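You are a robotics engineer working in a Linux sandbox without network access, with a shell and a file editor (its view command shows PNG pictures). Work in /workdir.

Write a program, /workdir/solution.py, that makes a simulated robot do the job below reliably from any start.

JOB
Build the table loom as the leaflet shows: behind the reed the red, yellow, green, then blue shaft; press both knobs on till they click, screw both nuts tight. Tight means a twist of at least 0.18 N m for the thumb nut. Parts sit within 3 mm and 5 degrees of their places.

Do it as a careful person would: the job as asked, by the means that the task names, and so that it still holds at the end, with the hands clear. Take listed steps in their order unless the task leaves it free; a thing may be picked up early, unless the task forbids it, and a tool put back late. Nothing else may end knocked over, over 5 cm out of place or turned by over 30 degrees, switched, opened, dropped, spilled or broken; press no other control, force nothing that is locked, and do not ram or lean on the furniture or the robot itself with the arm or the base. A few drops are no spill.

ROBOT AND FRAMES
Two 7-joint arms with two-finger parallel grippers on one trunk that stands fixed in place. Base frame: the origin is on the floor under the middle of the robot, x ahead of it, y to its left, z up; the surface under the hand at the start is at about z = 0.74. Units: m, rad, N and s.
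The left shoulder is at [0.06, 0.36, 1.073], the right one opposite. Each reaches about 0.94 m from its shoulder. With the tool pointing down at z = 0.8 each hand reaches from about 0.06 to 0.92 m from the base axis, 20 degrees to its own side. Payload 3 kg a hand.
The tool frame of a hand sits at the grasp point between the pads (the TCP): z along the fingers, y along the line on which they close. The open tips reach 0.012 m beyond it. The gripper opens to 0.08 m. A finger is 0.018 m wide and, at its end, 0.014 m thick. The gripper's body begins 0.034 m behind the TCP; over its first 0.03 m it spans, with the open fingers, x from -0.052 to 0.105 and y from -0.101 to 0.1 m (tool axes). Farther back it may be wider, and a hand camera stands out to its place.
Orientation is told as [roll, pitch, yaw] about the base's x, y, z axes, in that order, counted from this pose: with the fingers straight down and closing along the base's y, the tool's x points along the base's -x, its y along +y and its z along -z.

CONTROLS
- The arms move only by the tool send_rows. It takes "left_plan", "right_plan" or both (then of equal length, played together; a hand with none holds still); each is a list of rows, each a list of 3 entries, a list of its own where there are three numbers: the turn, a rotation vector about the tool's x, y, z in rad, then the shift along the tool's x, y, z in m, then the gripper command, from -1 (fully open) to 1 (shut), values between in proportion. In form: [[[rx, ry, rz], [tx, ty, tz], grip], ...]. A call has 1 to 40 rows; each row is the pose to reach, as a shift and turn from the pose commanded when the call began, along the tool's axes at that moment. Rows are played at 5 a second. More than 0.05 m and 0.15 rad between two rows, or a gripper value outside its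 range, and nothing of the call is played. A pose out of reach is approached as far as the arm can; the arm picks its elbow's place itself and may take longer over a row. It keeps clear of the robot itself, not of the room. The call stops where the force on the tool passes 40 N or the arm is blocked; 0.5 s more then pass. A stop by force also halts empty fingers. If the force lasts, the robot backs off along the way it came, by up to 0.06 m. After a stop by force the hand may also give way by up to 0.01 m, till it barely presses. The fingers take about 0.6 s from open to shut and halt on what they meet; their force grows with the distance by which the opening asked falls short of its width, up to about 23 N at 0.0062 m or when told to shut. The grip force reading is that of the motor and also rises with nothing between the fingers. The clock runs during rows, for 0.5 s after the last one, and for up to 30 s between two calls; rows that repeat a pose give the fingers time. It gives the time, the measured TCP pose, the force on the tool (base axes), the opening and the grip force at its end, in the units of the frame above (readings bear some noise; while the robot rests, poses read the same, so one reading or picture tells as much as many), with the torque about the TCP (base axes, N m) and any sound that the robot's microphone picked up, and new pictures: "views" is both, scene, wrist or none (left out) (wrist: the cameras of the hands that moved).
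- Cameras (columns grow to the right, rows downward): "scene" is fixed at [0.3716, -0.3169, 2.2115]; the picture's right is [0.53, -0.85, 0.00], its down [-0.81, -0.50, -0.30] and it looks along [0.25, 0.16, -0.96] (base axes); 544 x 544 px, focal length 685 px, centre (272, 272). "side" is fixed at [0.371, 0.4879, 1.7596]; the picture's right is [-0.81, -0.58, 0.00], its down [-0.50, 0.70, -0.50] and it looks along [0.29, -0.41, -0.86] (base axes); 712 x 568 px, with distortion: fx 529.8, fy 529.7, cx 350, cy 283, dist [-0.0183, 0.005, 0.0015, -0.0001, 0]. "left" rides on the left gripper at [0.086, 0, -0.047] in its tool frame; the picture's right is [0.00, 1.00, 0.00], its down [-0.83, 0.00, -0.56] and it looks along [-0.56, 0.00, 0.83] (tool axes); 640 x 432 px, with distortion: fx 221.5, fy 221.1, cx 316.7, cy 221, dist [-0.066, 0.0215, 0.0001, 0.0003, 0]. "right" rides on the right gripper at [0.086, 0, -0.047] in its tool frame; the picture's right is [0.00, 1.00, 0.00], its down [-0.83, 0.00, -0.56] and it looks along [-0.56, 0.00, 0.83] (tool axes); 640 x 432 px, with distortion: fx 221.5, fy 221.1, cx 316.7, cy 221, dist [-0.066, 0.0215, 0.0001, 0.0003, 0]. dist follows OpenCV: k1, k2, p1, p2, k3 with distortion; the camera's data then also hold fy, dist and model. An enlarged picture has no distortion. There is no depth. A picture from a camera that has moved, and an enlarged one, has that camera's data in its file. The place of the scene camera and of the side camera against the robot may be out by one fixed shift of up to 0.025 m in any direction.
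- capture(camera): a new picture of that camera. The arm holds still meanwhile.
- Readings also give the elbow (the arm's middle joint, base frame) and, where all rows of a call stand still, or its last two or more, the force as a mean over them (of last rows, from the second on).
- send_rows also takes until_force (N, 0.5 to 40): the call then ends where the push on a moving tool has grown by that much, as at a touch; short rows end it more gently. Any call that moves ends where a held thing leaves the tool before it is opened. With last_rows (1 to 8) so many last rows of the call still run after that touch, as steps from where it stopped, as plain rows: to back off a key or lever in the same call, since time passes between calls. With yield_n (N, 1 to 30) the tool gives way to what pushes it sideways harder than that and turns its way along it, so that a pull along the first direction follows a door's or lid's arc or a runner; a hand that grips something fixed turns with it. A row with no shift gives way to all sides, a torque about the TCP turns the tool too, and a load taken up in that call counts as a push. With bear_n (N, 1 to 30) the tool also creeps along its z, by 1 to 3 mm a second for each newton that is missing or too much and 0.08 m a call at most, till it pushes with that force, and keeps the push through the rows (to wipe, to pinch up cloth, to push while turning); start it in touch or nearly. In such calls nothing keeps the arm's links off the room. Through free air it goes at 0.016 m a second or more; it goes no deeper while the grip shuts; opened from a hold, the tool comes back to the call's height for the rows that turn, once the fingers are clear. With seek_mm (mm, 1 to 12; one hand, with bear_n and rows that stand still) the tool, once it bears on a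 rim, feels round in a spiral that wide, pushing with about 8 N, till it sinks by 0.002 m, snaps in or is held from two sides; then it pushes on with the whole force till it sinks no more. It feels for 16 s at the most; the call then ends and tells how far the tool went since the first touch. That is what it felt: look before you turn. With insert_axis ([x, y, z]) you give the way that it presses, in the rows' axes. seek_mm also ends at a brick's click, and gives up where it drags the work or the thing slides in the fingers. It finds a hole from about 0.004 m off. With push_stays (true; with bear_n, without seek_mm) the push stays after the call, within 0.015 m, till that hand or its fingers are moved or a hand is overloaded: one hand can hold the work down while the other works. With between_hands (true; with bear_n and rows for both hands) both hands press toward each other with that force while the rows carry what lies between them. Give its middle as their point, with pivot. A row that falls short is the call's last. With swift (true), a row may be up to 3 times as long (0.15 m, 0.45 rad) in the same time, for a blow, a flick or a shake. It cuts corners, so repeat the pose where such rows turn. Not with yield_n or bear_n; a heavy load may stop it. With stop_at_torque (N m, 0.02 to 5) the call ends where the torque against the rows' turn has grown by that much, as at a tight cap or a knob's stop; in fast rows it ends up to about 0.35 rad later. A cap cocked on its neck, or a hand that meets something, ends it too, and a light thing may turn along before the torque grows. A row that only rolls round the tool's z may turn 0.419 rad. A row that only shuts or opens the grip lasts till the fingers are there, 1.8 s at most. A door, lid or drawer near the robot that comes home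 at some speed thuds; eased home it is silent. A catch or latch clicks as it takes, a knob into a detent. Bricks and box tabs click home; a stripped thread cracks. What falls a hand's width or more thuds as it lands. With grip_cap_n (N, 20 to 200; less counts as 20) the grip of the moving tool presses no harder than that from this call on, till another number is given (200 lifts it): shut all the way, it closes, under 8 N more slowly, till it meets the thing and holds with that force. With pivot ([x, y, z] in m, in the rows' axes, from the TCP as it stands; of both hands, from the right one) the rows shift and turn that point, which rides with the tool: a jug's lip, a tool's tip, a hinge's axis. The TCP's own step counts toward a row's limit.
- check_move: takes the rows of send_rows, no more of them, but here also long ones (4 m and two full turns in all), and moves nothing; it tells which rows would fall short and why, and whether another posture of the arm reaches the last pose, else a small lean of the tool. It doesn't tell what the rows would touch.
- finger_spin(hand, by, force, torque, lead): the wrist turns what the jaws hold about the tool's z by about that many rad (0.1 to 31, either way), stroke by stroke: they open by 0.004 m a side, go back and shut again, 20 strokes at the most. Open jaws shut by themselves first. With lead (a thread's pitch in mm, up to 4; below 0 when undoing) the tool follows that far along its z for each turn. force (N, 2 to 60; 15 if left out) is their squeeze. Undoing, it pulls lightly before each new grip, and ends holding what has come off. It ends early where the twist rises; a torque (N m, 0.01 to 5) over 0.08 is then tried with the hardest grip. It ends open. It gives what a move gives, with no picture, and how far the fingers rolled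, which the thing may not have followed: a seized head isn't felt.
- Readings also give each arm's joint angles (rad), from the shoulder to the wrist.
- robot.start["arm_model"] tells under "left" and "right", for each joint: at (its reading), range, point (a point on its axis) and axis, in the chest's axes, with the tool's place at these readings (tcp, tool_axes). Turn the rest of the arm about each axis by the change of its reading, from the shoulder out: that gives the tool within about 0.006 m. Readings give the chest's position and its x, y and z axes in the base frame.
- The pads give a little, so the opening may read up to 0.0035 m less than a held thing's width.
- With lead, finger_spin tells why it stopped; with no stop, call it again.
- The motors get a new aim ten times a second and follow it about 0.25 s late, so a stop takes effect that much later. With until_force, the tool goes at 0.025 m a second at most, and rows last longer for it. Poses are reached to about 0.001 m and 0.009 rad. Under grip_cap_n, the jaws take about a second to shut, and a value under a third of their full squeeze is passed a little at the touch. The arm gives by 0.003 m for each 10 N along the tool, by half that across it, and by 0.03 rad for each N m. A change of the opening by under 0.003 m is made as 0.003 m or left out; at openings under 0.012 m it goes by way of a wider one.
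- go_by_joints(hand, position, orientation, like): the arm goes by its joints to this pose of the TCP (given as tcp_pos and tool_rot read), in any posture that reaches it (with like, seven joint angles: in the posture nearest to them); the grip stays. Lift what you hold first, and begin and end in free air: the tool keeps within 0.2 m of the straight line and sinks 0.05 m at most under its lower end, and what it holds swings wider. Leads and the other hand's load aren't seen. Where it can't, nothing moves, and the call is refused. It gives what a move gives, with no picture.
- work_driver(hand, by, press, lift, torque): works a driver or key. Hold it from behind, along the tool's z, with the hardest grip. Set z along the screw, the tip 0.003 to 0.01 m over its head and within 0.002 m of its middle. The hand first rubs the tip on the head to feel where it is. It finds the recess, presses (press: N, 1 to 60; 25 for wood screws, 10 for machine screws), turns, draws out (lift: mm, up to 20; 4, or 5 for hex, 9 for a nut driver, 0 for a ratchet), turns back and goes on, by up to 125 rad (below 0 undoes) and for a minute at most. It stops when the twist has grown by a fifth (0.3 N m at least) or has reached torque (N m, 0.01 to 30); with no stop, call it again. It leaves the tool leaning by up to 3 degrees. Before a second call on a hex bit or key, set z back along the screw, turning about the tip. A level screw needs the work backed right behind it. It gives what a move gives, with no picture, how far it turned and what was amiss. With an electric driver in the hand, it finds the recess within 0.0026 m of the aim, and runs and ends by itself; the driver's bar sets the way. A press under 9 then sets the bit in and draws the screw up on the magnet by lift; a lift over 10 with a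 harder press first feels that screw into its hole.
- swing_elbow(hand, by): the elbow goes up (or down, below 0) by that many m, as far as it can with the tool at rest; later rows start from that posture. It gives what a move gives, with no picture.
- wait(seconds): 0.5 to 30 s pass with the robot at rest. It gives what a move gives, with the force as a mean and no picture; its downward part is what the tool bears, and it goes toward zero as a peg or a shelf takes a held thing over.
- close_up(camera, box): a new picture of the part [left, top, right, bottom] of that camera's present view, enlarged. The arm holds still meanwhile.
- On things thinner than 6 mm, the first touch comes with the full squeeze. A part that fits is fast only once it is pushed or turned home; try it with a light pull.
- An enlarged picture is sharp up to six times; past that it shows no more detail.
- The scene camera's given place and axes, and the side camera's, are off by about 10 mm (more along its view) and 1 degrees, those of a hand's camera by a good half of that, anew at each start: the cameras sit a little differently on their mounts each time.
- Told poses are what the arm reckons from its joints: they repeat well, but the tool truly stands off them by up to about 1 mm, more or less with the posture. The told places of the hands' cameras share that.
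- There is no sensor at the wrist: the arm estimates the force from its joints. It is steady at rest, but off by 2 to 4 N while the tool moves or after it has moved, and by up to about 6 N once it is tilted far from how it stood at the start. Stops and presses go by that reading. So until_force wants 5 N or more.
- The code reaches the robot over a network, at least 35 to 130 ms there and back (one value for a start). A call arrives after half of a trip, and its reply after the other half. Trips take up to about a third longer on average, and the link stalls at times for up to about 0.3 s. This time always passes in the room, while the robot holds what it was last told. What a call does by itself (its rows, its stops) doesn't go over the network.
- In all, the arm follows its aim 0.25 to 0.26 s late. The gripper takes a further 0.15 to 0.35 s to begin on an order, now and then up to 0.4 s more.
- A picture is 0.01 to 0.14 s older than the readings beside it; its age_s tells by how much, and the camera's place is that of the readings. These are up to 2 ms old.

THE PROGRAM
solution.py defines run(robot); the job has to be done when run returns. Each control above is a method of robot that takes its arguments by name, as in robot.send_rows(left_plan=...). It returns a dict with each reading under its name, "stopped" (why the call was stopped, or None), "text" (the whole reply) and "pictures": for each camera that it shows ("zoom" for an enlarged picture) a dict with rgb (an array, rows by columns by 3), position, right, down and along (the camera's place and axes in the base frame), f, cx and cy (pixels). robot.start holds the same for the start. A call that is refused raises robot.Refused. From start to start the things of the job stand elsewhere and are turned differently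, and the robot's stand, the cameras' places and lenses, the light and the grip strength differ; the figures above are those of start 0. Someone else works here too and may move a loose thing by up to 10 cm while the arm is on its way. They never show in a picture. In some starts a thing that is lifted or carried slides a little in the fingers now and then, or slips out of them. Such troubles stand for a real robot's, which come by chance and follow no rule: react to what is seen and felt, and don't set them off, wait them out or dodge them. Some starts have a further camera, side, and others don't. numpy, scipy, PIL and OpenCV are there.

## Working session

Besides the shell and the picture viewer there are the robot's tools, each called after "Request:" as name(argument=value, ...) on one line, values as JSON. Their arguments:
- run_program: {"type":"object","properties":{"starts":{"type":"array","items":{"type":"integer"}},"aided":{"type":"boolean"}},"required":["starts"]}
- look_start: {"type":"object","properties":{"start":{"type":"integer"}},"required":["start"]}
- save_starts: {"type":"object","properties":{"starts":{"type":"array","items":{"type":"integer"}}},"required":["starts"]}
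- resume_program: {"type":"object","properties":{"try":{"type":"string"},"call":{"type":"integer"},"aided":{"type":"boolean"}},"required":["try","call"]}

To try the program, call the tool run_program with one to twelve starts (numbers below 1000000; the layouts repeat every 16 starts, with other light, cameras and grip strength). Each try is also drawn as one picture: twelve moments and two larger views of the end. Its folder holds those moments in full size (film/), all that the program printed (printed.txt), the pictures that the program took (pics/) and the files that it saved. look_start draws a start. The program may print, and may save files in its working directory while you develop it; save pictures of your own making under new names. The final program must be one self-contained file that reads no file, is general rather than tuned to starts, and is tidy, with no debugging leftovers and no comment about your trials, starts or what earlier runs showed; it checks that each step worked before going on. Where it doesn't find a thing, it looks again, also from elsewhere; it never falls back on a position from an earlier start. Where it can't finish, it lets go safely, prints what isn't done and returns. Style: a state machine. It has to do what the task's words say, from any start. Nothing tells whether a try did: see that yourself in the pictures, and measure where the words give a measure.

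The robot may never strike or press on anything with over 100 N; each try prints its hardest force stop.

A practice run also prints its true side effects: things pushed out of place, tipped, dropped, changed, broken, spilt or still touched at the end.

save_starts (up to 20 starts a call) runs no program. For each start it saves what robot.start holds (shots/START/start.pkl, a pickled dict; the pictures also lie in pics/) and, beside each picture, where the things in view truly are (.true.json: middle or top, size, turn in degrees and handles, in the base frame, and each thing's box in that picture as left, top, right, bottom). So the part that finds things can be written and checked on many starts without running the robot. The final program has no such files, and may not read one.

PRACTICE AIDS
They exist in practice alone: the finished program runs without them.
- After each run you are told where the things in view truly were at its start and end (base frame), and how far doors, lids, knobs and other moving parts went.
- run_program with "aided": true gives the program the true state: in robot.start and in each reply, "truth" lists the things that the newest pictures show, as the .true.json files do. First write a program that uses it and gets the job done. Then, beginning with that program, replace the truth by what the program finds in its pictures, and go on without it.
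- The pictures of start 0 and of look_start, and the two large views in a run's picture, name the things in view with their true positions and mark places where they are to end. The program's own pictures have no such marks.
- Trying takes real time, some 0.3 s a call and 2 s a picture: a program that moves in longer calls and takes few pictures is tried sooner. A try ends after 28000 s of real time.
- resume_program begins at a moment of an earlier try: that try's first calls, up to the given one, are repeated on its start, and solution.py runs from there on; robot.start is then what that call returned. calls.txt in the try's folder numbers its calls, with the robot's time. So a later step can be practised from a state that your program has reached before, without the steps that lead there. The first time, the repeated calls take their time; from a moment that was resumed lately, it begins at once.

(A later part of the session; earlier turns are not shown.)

```bash
cd /workdir && ls -la . src dev tools runs | head -120 && wc -l src/*.py
```

```text
.:
total 108
drwxr-xr-x 10 agent agent  4096 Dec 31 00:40 .
drwxr-xr-x 22 root  root   4096 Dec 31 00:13 ..
drwxr-xr-x  2 agent agent  4096 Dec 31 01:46 dev
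drwxr-xr-x  2 agent agent  4096 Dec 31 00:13 pics
drwxr-xr-x 27 agent agent  4096 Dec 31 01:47 runs
drwxr-xr-x 34 agent agent  4096 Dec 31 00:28 shots
-rw-r--r--  1 agent agent 64651 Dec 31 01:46 solution.py
drwxr-xr-x  2 agent agent  4096 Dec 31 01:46 src
drwxr-xr-x  3 agent agent  4096 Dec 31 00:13 start0
drwxr-xr-x  2 agent agent  4096 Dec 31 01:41 tmp
drwxr-xr-x  2 agent agent  4096 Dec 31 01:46 tools

dev:
total 80
drwxr-xr-x  2 agent agent 4096 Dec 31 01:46 .
drwxr-xr-x 10 agent agent 4096 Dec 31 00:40 ..
-rw-r--r--  1 agent agent  927 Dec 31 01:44 c1.py
-rw-r--r--  1 agent agent 1914 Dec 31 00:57 c2.py
-rw-r--r--  1 agent agent  699 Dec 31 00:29 e1.py
-rw-r--r--  1 agent agent 1977 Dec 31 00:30 e2.py
-rw-r--r--  1 agent agent 2158 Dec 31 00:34 e3.py
-rw-r--r--  1 agent agent 2768 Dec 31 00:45 e4.py
-rw-r--r--  1 agent agent 2359 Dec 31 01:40 f1.py
-rw-r--r--  1 agent agent 1354 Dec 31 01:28 f2.py
-rw-r--r--  1 agent agent 4287 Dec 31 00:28 lib0.py
-rw-r--r--  1 agent agent 1118 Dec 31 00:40 m1.py
-rw-r--r--  1 agent agent 1406 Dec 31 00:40 m2.py
-rw-r--r--  1 agent agent 3109 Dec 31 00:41 m3.py
-rw-r--r--  1 agent agent 1773 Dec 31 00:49 m4.py
-rw-r--r--  1 agent agent 1960 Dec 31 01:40 p1.py
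-rw-r--r--  1 agent agent 1624 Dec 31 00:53 s1.py
-rw-r--r--  1 agent agent 3438 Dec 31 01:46 wrap.py
-rw-r--r--  1 agent agent  276 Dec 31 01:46 x1.py

runs:
total 108
drwxr-xr-x 27 agent agent 4096 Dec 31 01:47 .
drwxr-xr-x 10 agent agent 4096 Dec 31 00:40 ..
drwxr-xr-x  4 agent agent 4096 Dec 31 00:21 002_start4
drwxr-xr-x  4 agent agent 4096 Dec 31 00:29 004_start4
drwxr-xr-x  4 agent agent 4096 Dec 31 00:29 005_start4
drwxr-xr-x  4 agent agent 4096 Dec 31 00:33 006_start4
drwxr-xr-x  4 agent agent 4096 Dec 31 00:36 007_start4
drwxr-xr-x  3 agent agent 4096 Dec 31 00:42 008_start4
drwxr-xr-x  4 agent agent 4096 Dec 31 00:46 009_start4
drwxr-xr-x  4 agent agent 4096 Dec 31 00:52 010_start4
drwxr-xr-x  4 agent agent 4096 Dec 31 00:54 011_start101
drwxr-xr-x  4 agent agent 4096 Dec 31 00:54 011_start118
drwxr-xr-x  4 agent agent 4096 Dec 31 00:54 011_start135
drwxr-xr-x  4 agent agent 4096 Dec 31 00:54 011_start16
drwxr-xr-x  4 agent agent 4096 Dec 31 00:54 011_start33
drwxr-xr-x  4 agent agent 4096 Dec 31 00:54 011_start50
drwxr-xr-x  4 agent agent 4096 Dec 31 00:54 011_start67
drwxr-xr-x  4 agent agent 4096 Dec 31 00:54 011_start84
drwxr-xr-x  4 agent agent 4096 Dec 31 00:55 012_start152
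drwxr-xr-x  4 agent agent 4096 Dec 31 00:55 012_start169
drwxr-xr-x  4 agent agent 4096 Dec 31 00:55 012_start186
drwxr-xr-x  4 agent agent 4096 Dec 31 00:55 012_start203
drwxr-xr-x  4 agent agent 4096 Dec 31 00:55 012_start220
drwxr-xr-x  4 agent agent 4096 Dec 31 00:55 012_start237
drwxr-xr-x  4 agent agent 4096 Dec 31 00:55 012_start254
drwxr-xr-x  4 agent agent 4096 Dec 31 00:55 012_start271
drwxr-xr-x  4 agent agent 4096 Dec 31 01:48 013_start1

src:
total 84
drwxr-xr-x  2 agent agent  4096 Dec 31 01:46 .
drwxr-xr-x 10 agent agent  4096 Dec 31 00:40 ..
-rw-r--r--  1 agent agent  1641 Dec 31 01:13 10_geom.py
-rw-r--r--  1 agent agent  7694 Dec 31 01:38 20_shape.py
-rw-r--r--  1 agent agent  2310 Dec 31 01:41 25_parts.py
-rw-r--r--  1 agent agent 10748 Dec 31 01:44 30_view.py
-rw-r--r--  1 agent agent 12359 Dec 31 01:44 35_find.py
-rw-r--r--  1 agent agent  7007 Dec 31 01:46 40_arm.py
-rw-r--r--  1 agent agent  4022 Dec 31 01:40 50_bench.py
-rw-r--r--  1 agent agent  7693 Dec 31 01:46 60_plan.py
-rw-r--r--  1 agent agent  6215 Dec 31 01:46 70_hands.py
-rw-r--r--  1 agent agent  1181 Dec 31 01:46 90_machine.py

tools:
total 28
drwxr-xr-x  2 agent agent 4096 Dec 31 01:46 .
drwxr-xr-x 10 agent agent 4096 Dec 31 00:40 ..
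-rw-r--r--  1 agent agent  847 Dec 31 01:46 build.py
-rw-r--r--  1 agent agent  654 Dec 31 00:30 cam.py
-rw-r--r--  1 agent agent 1870 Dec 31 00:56 dv.py
-rw-r--r--  1 agent agent  826 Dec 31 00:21 montage.py
-rw-r--r--  1 agent agent 1596 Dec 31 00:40 rect.py
   77 src/10_geom.py
  152 src/20_shape.py
   45 src/25_parts.py
  213 src/30_view.py
  239 src/35_find.py
  156 src/40_arm.py
   94 src/50_bench.py
  165 src/60_plan.py
  134 src/70_hands.py
   34 src/90_machine.py
 1309 total
```

```bash
cd /workdir && cat src/00*.py src/10_geom.py src/20_shape.py src/25_parts.py
```

```text
import copy
import itertools

import cv2
import numpy as np
from scipy.spatial.transform import Rotation

MM = 0.001
DEG = np.pi / 180
UP = np.array([0.0, 0.0, 1.0])
HANDS = ("left", "right")


# ---------------------------------------------------------------- rigid motions

def shift(x=0.0, y=0.0, z=0.0):
    pose = np.eye(4)
    pose[:3, 3] = x, y, z
    return pose


def turn(x=0.0, y=0.0, z=0.0):
    pose = np.eye(4)
    pose[:3, :3] = cv2.Rodrigues(np.array([x, y, z], float))[0]
    return pose


def twist(six):
    """The pose that shifts by the first three numbers and turns by the last three."""
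    pose = turn(*six[3:])
    pose[:3, 3] = six[:3]
    return pose


def untwist(pose):
    return np.r_[pose[:3, 3], Rotation.from_matrix(pose[:3, :3]).as_rotvec()]


def inverse(pose):
    back = np.eye(4)
    back[:3, :3] = pose[:3, :3].T
    back[:3, 3] = -pose[:3, :3].T @ pose[:3, 3]
    return back


def apply(pose, points):
    return points @ pose[:3, :3].T + pose[:3, 3]


def upright(x, y, z, yaw):
    return shift(x, y, z) @ turn(z=yaw)


def yaw_of(pose):
    return np.arctan2(pose[1, 0], pose[0, 0])


def wrap(angle, period=2 * np.pi):
    return (angle + period / 2) % period - period / 2


def unit(vectors):
    return vectors / (np.linalg.norm(vectors, axis=-1, keepdims=True) + 1e-12)


def apart(a, b):
    """Distance and angle between two poses."""
    six = untwist(inverse(a) @ b)
    return np.linalg.norm(six[:3]), np.linalg.norm(six[3:])


def blend(a, b, share):
    pose = a @ turn(*untwist(inverse(a) @ b)[3:] * share)
    pose[:3, 3] = a[:3, 3] + (b[:3, 3] - a[:3, 3]) * share
    return pose


# ---------------------------------------------------------------- solids

def block(x, y, z):
    """A box from three spans in mm; a single number is a width about zero."""
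    spans = [(-s / 2, s / 2) if np.isscalar(s) else sorted(s) for s in (x, y, z)]
    return np.array(spans, float).T * MM


def rod(axis, span, diameter, at=(0, 0, 0)):
    """A cylinder along a local axis, in mm."""
    return axis, np.array(sorted(span)) * MM, diameter / 2 * MM, np.array(at, float) * MM


def along_edge(a, b):
    length = np.linalg.norm(b - a) / MM
    count = max(3, int(3.2 * np.sqrt(length)))
    inset = min(0.25, 1.0 / length)
    share = np.linspace(inset, 1 - inset, count)[:, None]
    return a + share * (b - a), np.tile(unit(b - a), (count, 1))


def round_rim(axis, level, radius, at):
    angle = np.linspace(0, 2 * np.pi, int(12 * np.sqrt(radius / MM)), endpoint=False)[:, None]
    u, v, w = np.roll(np.eye(3), -axis - 1, axis=0)
    out = np.cos(angle) * u + np.sin(angle) * v
    return at + level * w + radius * out, np.cross(w, out)


class Shape:
    """Blocks less cuts, plus rods. Holes and printed patches add only edges; a plain solid shows only its contour."""

    def __init__(self, blocks=(), cuts=(), rods=(), holes=(), patches=(), plain=False):
        self.rods, self.plain = list(rods), plain
        edges = []
        self.boxes = np.zeros((0, 2, 3))
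        if len(blocks):
            self._carve(blocks, cuts, edges)
        for axis, span, radius, at in list(rods) + list(holes):
            edges += [round_rim(axis, level, radius, at) for level in span]
        for low, high in patches:
            corners = [np.where(pick, high, low) for pick in ((0, 0, 0), (1, 0, 0), (1, 1, 0), (0, 1, 0))]
            edges += [along_edge(corners[k - 1], corners[k]) for k in range(4)]
        self.points = np.vstack([e[0] for e in edges])
        self.tangents = np.vstack([e[1] for e in edges])
        filled = list(self.boxes)
        for axis, span, radius, at in self.rods:
            filled.append(np.array([at - radius, at + radius]))
            filled[-1][:, axis] = span
        self.filled = np.array(filled)
        self.bounds = np.array([self.filled[:, 0].min(0), self.filled[:, 1].max(0)])
        self.corners = np.array(list(itertools.product(*self.bounds.T)))

    def _carve(self, blocks, cuts, edges):
        ticks = [np.unique(np.round([b[:, k] for b in list(blocks) + list(cuts)], 7)) for k in range(3)]
        middles = np.stack(np.meshgrid(*[(t[1:] + t[:-1]) / 2 for t in ticks], indexing="ij"), -1)

        def inside(boxes):
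            found = np.zeros(middles.shape[:3], bool)
            for low, high in boxes:
                found |= np.all((middles > low) & (middles < high), -1)
            return found

        solid = inside(blocks) & ~inside(cuts)
        padded = np.pad(solid, 1).astype(int)
        for axis in range(3):
            order = np.roll([0, 1, 2], -axis)
            cells = padded.transpose(order)
            crease = (cells[:, 1:, 1:] + cells[:, :-1, 1:] + cells[:, 1:, :-1] + cells[:, :-1, :-1]) % 2
            for j, k in np.argwhere(crease.any(0)):
                for run in np.flatnonzero(np.diff(crease[:, j, k])).reshape(-1, 2):
                    ends = np.zeros((2, 3))
                    ends[:, order] = [[ticks[order[0]][i], ticks[order[1]][j], ticks[order[2]][k]] for i in run]
                    edges.append(along_edge(*ends))
        boxes, rest = [], solid.copy()
        while rest.any():
            low = np.argwhere(rest)[0]
            high = low + 1
            for axis in range(3):
                while high[axis] < solid.shape[axis]:
                    wider = high + np.eye(3, dtype=int)[axis]
                    if not solid[tuple(map(slice, low, wider))].all():
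                        break
                    high = wider
            rest[tuple(map(slice, low, high))] = False
            boxes.append([[ticks[k][end[k]] for k in range(3)] for end in (low, high)])
        self.boxes = np.array(boxes)

    def outline(self, eye):
        """Points and tangents of all edges, with the flanks of the rods as seen from eye."""
        points, tangents = [self.points], [self.tangents]
        for axis, span, radius, at in self.rods:
            w = np.eye(3)[axis]
            to_eye = (eye - at) * (1 - w)
            near = min(radius / (np.linalg.norm(to_eye) + 1e-9), 1.0)
            for side in (-1, 1):
                out = near * unit(to_eye) + side * np.sqrt(1 - near ** 2) * np.cross(w, unit(to_eye))
                flank = along_edge(*(at + radius * out + level * w for level in span))
                points.append(flank[0])
                tangents.append(flank[1])
        points, tangents = np.vstack(points), np.vstack(tangents)
        if self.plain:
            aside = 0.0004 * unit(np.cross(tangents, points - eye))
            inner = np.all([self.hides(eye, 3 * (points + side * aside) - 2 * eye) for side in (-1, 1)], 0)
            return points[~inner], tangents[~inner]
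        return points, tangents

    def hides(self, eye, points, swell=-0.00015):
        """Which points lie behind or in this solid, seen from eye; all in its own frame."""
        ray = points - eye
        ray = np.where(np.abs(ray) < 1e-9, 1e-9, ray)
        low = (self.boxes[:, None, 0] - swell - eye) / ray
        high = (self.boxes[:, None, 1] + swell - eye) / ray
        enter, leave = np.minimum(low, high).max(-1), np.maximum(low, high).min(-1)
        hidden = ((enter < leave) & (enter < 1) & (leave > 0)).any(0)
        for axis, span, radius, at in self.rods:
            across = 1 - np.eye(3)[axis]
            a, b = (ray ** 2) @ across, ray @ ((eye - at) * across)
            square = b ** 2 - a * ((eye - at) ** 2 @ across - (radius + swell) ** 2)
            root = np.sqrt(np.maximum(square, 0))
            ends = (span[:, None] + [[-swell], [swell]] - eye[axis]) / ray[:, axis]
            enter = np.maximum((-b - root) / a, ends.min(0))
            leave = np.minimum((-b + root) / a, ends.max(0))
            hidden |= (square > 0) & (enter < leave) & (enter < 1) & (leave > 0)
        return hidden


class Room:
    """The boxes of a number of placed solids, for asking how near something comes to them."""

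    def __init__(self, solids):
        self.middles = np.vstack([apply(pose, shape.filled.mean(1)) for shape, pose in solids])
        self.axes = np.vstack([np.tile(pose[:3, :3].T, (len(shape.filled), 1, 1)) for shape, pose in solids])
        self.halves = np.vstack([(shape.filled[:, 1] - shape.filled[:, 0]) / 2 for shape, _ in solids])

    def gap(self, boxes, pose, most=0.04):
        """The least distance of boxes at pose from the solids, as far as a parting plane shows it."""
        middles, halves, own = apply(pose, boxes.mean(1)), (boxes[:, 1] - boxes[:, 0]) / 2, pose[:3, :3].T
        between = self.middles[:, None] - middles
        rough = np.abs(between @ own.T) - halves - np.einsum("mj,mjk->mk", self.halves, np.abs(self.axes @ own.T))[:, None]
        solid, box = np.nonzero(rough.max(2) < most)
        if not len(solid):
            return most
        axes = self.axes[solid]
        crossed = unit(np.cross(axes[:, :, None], own).reshape(-1, 9, 3))
        normals = np.concatenate([axes, crossed], 1)
        gaps = (np.abs(np.einsum("nad,nd->na", normals, between[solid, box]))
                - np.einsum("naj,nj->na", np.abs(normals @ axes.transpose(0, 2, 1)), self.halves[solid])
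                - np.einsum("naj,nj->na", np.abs(normals @ own.T), halves[box]))
        gaps[np.abs(normals).sum(2) < 0.5] = -1
        return min(most, np.maximum(gaps.max(1), rough[solid, box].max(1)).min())


# ---------------------------------------------------------------- the parts of the loom
# Each part has its origin under its middle, its length along x and its thickness along y.
# The base has x to the weaver's right and y to the back.

def pair(make):
    return [make(-1), make(1)]


def about(middle, width):
    return middle - width / 2, middle + width / 2


SHAPES = {
    "base": Shape(
        [block(270, 324, (0, 26))],
        pair(lambda s: block(about(113 * s, 16.8), 300.8, (10, 26)))
        + pair(lambda s: block(about(87 * s, 22.8), about(14, 106.8), (10, 26)))
        + [block(170.8, about(-58, 8.8), (10, 26))],
        patches=[block(90.4, about(-143, 26.4), (26, 26))]),
    "side": Shape(
        [block(300, 16, (0, 100))],
        pair(lambda s: block(about(92 * s, 11.2), 16, (64, 100)))
        + pair(lambda s: block(about(132 * s, 17), 16, (90, 100)))),
    "beam": Shape([block(268, 16, (0, 26))], pair(lambda s: block(about(113 * s, 17), 16, (0, 6)))),
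    "post": Shape(
        [block(106, 22, (0, 166))],
        [block(about(x, 7), (3.5, 11), (52, 166)) for x in (-36, -12, 12, 36)],
        [rod(2, (166, 194), 6, (0, -4, 0))]),
    "top": Shape([block(212, 44, (0, 16))], holes=pair(lambda s: rod(2, (0, 16), 7, (91 * s, 0, 0)))),
    "cap": Shape([block(190, 22, (0, 24))], [block(170.8, 8.8, (0, 12))]),
    "shaft": Shape([block(166, 6, (0, 105))], [block(141, 6, (11, 90))]),
    "reed": Shape([block(170, 8, (0, 135))], [block(146, 8, (62, 121))]),
    "roller": Shape(rods=[rod(0, (-123, 141.5), 10), rod(0, (-103, 103), 26), rod(0, (-70, 70), 31)]),
    "knob": Shape(rods=[rod(2, (0, 8), 21.5), rod(2, (8.3, 20.9), 33), rod(2, (20, 22.8), 28.6)], plain=True),
    "nut": Shape(rods=[rod(2, (0, 6), 14.2), rod(2, (5.8, 15.2), 25.2)], holes=[rod(2, (0, 15.8), 6.8)]),
}
# The fixed stand under a part as it is delivered, and the coloured piece of a part.
RACK = Shape([block(186, 50, (-5, 15))], [block(171, 9, (0, 15))])
CRADLE = Shape(pair(lambda s: block(about(112.5 * s, 12), 74, (-21, 7))) 
               + pair(lambda s: block(213, about(37 * s, 16), (-21, -15))))
STANDS = {"shaft": RACK, "reed": RACK, "roller": CRADLE}
MARKS = {"shaft": Shape([block(166, 6, (90, 105))], plain=True),
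         "roller": Shape(rods=[rod(0, (-70, 70), 31)], plain=True)}

cat: 'src/00*.py': No such file or directory
```

```bash
cd /workdir && cat src/30_view.py
```

```text
# ---------------------------------------------------------------- fitting solids to pictures

class View:
    """An enlarged, undistorted picture with the pose of its camera."""

    def __init__(self, picture, mount=None):
        self.rgb = np.asarray(picture["rgb"], np.float32)
        self.tone = cv2.GaussianBlur(np.sqrt(self.rgb + 8), (0, 0), 0.7)
        self.focal = float(picture["f"])
        self.centre = np.array([picture["cx"], picture["cy"]], float) - 0.5
        self.size = np.array(self.rgb.shape[1::-1])
        axes = np.array([picture["right"], picture["down"], picture["along"]], float).T
        self.told = shift(*picture["position"])
        self.told[:3, :3] = Rotation.from_matrix(axes).as_matrix()
        self.pose = self.told if mount is None else self.told @ mount
        self.own = []
        self.white = np.zeros(3)

    def pixel(self, seen):
        """Where points, given in the camera's frame, fall in the picture."""
        return seen[..., :2] / np.maximum(seen[..., 2:], 1e-3) * self.focal + self.centre

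    def project(self, points):
        return self.pixel(apply(inverse(self.pose), points))

    def shows(self, pixels, margin=2):
        return np.all((pixels > margin) & (pixels < self.size - 1 - margin), -1)

    def sample(self, image, pixels):
        return cv2.remap(image, pixels.astype(np.float32), None, cv2.INTER_LINEAR, borderMode=cv2.BORDER_REPLICATE)

    def hidden(self, points, others):
        """Which points are covered by the camera's own fingers or by other solids."""
        covered = np.zeros(len(points), bool)
        for shape, pose in list(others) + self.own:
            back = inverse(pose)
            covered |= shape.hides(apply(back, self.pose[:3, 3]), apply(back, points), 0.0007)
        return covered


class Sight:
    """The visible edges of one solid in one view, and the contrast across each of them."""

    def __init__(self, view, shape, pose, reach, others=()):
        self.view = view
        local = inverse(view.pose) @ pose
        eye = inverse(local)[:3, 3]
        points, tangents = shape.outline(eye)
        seen = apply(local, points)
        pixels = view.pixel(seen)
        run = view.pixel(apply(local, points + 0.001 * tangents)) - pixels
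        scale = view.focal / np.maximum(seen[:, 2], 1e-3)
        good = (seen[:, 2] > 0.02) & view.shows(pixels, 4) & (np.linalg.norm(run, axis=1) > 0.0002 * scale)
        good[good] = ~shape.hides(eye, points[good])
        good[good] = ~view.hidden(apply(pose, points[good]), others)
        self.points, self.tangents, self.scale = points[good], tangents[good], scale[good]
        run = unit(run[good])
        self.normals = run[:, ::-1] * [1, -1]
        self.start = np.sum(pixels[good] * self.normals, 1)
        self.count = int(good.sum())
        self.target, self.weight = self.start.copy(), np.zeros(self.count)
        if self.count:
            self.half = int(np.clip(reach * np.percentile(self.scale, 90), 3, 90)) + 2
            steps = np.arange(-self.half - 1, self.half + 2)
            line = pixels[good][:, None] + steps[:, None] * self.normals[:, None]
            tone = sum(view.sample(view.tone, line + k * run[:, None]) for k in (-1.5, 0, 1.5)) / 3
            self.slope = np.linalg.norm(tone[:, 2:] - tone[:, :-2], axis=2) * view.shows(line[:, 1:-1])
            rim = np.pad(self.slope, ((0, 0), (1, 1)), constant_values=np.inf)
            self.peaks = (self.slope >= rim[:, 2:]) & (self.slope > rim[:, :-2])
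            self.strength = np.clip((self.slope - 0.15) / (self.slope + 0.5), 0, 1)

    def across(self, local):
        return np.sum(self.view.pixel(apply(local, self.points)) * self.normals, 1)

    def choose(self, local, width):
        """Takes for each edge point the clearest step in tone within about width of where it is expected."""
        if not self.count:
            return
        expected = self.across(local) - self.start + self.half
        spread = np.maximum(width * self.scale, 1.0)[:, None]
        near = np.exp(-0.5 * ((np.arange(2 * self.half + 1) - expected[:, None]) / spread) ** 2)
        merit = self.strength * self.peaks * near
        rows, best = np.arange(self.count), np.clip(merit.argmax(1), 1, 2 * self.half - 1)
        before, top, after = (self.slope[rows, best + k] for k in (-1, 0, 1))
        fine = np.clip(0.5 * (before - after) / np.minimum(before - 2 * top + after, -1e-6), -0.5, 0.5)
        self.target = self.start + best + fine - self.half
        self.weight = self.strength[rows, best] * (merit[rows, best] > 0.02)

    def misses(self, local):
        """How far each edge point lies from its step, in units of the expected scatter."""
        return (self.across(local) - self.target) / np.hypot(0.4, 0.00015 * self.scale)

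    def agreement(self, local):
        return (self.weight > 0.1) & (np.abs(self.misses(local)) < 2.5)


def agreed_share(sights, place, numbers):
    """The share of edge points that lie on a step in tone; the long edges and those at either end count alike."""
    agreed, counts = np.zeros((2, 3))
    for k, sight in enumerate(sights):
        if sight.count:
            group = np.where(np.abs(sight.tangents[:, 0]) > 0.7, 0, np.where(sight.points[:, 0] > 0, 1, 2))
            agreed += np.bincount(group, sight.agreement(place(numbers, k)), 3)
            counts += np.bincount(group, minlength=3)
    return float(np.sum(agreed / (counts + 4)) / max(np.sum(counts / (counts + 4)), 1.5))


def solve(sights, place, spread, start=None, widths=(0.0015, 0.0008, 0.0004, 0.0003)):
    """Robust least squares. place(numbers, k) is the solid's pose in the camera of sight k.

    spread tells how far each number is expected from zero. A width of None keeps the chosen steps.
    Returns the numbers and their standard errors.
    """
    spread = np.asarray(spread, float)
    free = np.flatnonzero(spread)
    numbers = np.zeros(len(spread)) if start is None else np.array(start, float)
    errors = spread.copy()
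    used = [k for k, sight in enumerate(sights) if sight.count]
    if not used:
        return numbers, errors

    def misses(trial):
        return np.concatenate([sights[k].misses(place(trial, k)) for k in used])

    for width in widths:
        if width:
            for k in used:
                sights[k].choose(place(numbers, k), width)
        weight = np.concatenate([sights[k].weight for k in used])
        limit = max(1.5, (width or 0.003) / 0.0004)
        now = misses(numbers)
        slopes = np.stack([(misses(numbers + 1e-6 * np.eye(len(spread))[j]) - now) / 1e-6 for j in free], 1)
        step = np.zeros(len(free))
        for _ in range(5):
            trust = 0.1 * weight / (1 + ((now + slopes @ step) / limit) ** 2) ** 2
            normal = (slopes.T * trust) @ slopes + np.diag(spread[free] ** -2.0)
            step = -np.linalg.solve(normal, (slopes.T * trust) @ now + numbers[free] / spread[free] ** 2)
        numbers[free] += step
        errors[free] = np.sqrt(np.diag(np.linalg.inv(normal)))
    return numbers, errors


def scan(sights, place, ranges):
    """Tries a grid of numbers (ranges: the values of each) and returns those under which the edges fit best."""
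    grid = np.array(list(itertools.product(*ranges)), float)
    score = np.zeros(len(grid))
    for k, sight in enumerate(sights):
        if not sight.count:
            continue
        some = slice(None, None, 1 + sight.count // 350)
        zero = sight.across(place(np.zeros(len(ranges)), k))
        slopes = np.stack([(sight.across(place(1e-5 * e, k)) - zero) / 1e-5 for e in np.eye(len(ranges))])
        blur = max(0.8, 0.0005 * np.median(sight.scale))
        merit = (sight.strength * sight.peaks)[some].astype(np.float32)
        merit = np.minimum(cv2.GaussianBlur(merit, (0, 1), blur) * blur * 2.5, 0.8)
        merit[:, [0, -1]] = 0
        index = (grid @ slopes[:, some] + (zero - sight.start)[some] + sight.half + 0.5).astype(np.int32)
        score += merit[np.arange(len(merit)), np.clip(index, 0, 2 * sight.half)].sum(1) * some.step
    return grid[score.argmax()]


def settle(views, shape, pose, spread, others=(), pivot=(0, 0, 0)):
    """Fits a solid that may have shifted and turned about pivot by as much as spread tells, axis by axis.

    Returns its pose and how well its edges agree.
    """
    there, back = pose @ shift(*pivot), inverse(shift(*pivot))
    seen_from = [inverse(view.pose) @ there for view in views]

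    def place(numbers, k):
        return seen_from[k] @ twist(numbers) @ back

    extent = np.abs(shape.corners - pivot).max(0)
    spans = spread * np.r_[1, 1, 1, np.maximum(np.roll(extent, 1), np.roll(extent, 2))]
    steps = np.where((spans >= np.sort(spans)[-3]) & (spans > 0.0012), np.minimum(np.ceil(spans / 0.0007), 8), 0)
    ranges = [np.arange(-count, count + 1) * most / max(count, 1) for count, most in zip(steps, spread)]
    numbers = scan([Sight(view, shape, pose, 1.8 * spans.max(), others) for view in views], place, ranges)
    sights = [Sight(view, shape, there @ twist(numbers) @ back, 0.004, others) for view in views]
    numbers, _ = solve(sights, place, spread, numbers)
    return there @ twist(numbers) @ back, agreed_share(sights, place, numbers)


def standing(shape, play):
    """The spread of a solid that stands on the table within play of where it is expected."""
    lever = np.abs(shape.bounds[:, :2]).max()
    return np.array([play, play, 0.001, 0.002, 0.002, min(0.05, 0.7 * play / lever) * (lever > 0.02)])


def calibrate(views, shape, pose):
    """Finds how a hand's camera sits on its mount, from several views of one solid. Returns mount, pose, merit."""
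    sights = []
    for view in views:
        local = inverse(view.told) @ pose

        def alone(numbers, _):
            return local @ twist(numbers)

        across, rise, yaws = np.arange(-18, 18.1, 1.2) * MM, np.arange(-12, 13, 3) * MM, np.arange(-3, 4) * 0.5 * DEG
        numbers = scan([Sight(view, shape, pose, 0.03)], alone, [across, across, rise, [0], [0], yaws])
        for _ in range(2):
            sight = Sight(view, shape, pose @ twist(numbers), 0.005)
            numbers, _ = solve([sight], alone, [0.01] * 3 + [0.02] * 3, numbers, (0.003, 0.002, 0.001, 0.0005))
        sights.append(sight)

    def place(numbers, k):
        return inverse(views[k].told @ twist(numbers[:6])) @ pose @ twist(numbers[6:])

    spread = [0.006] * 3 + [0.01] * 3 + [0.01, 0.01, 0.0005, 0.0005, 0.0005, 0.02]
    numbers, _ = solve(sights, place, spread, widths=(None, None, None, 0.001, 0.0005, 0.0003))
    worst = min(sight.agreement(place(numbers, k)).mean() if sight.count else 0 for k, sight in enumerate(sights))
    return twist(numbers[:6]), pose @ twist(numbers[6:]), worst
```

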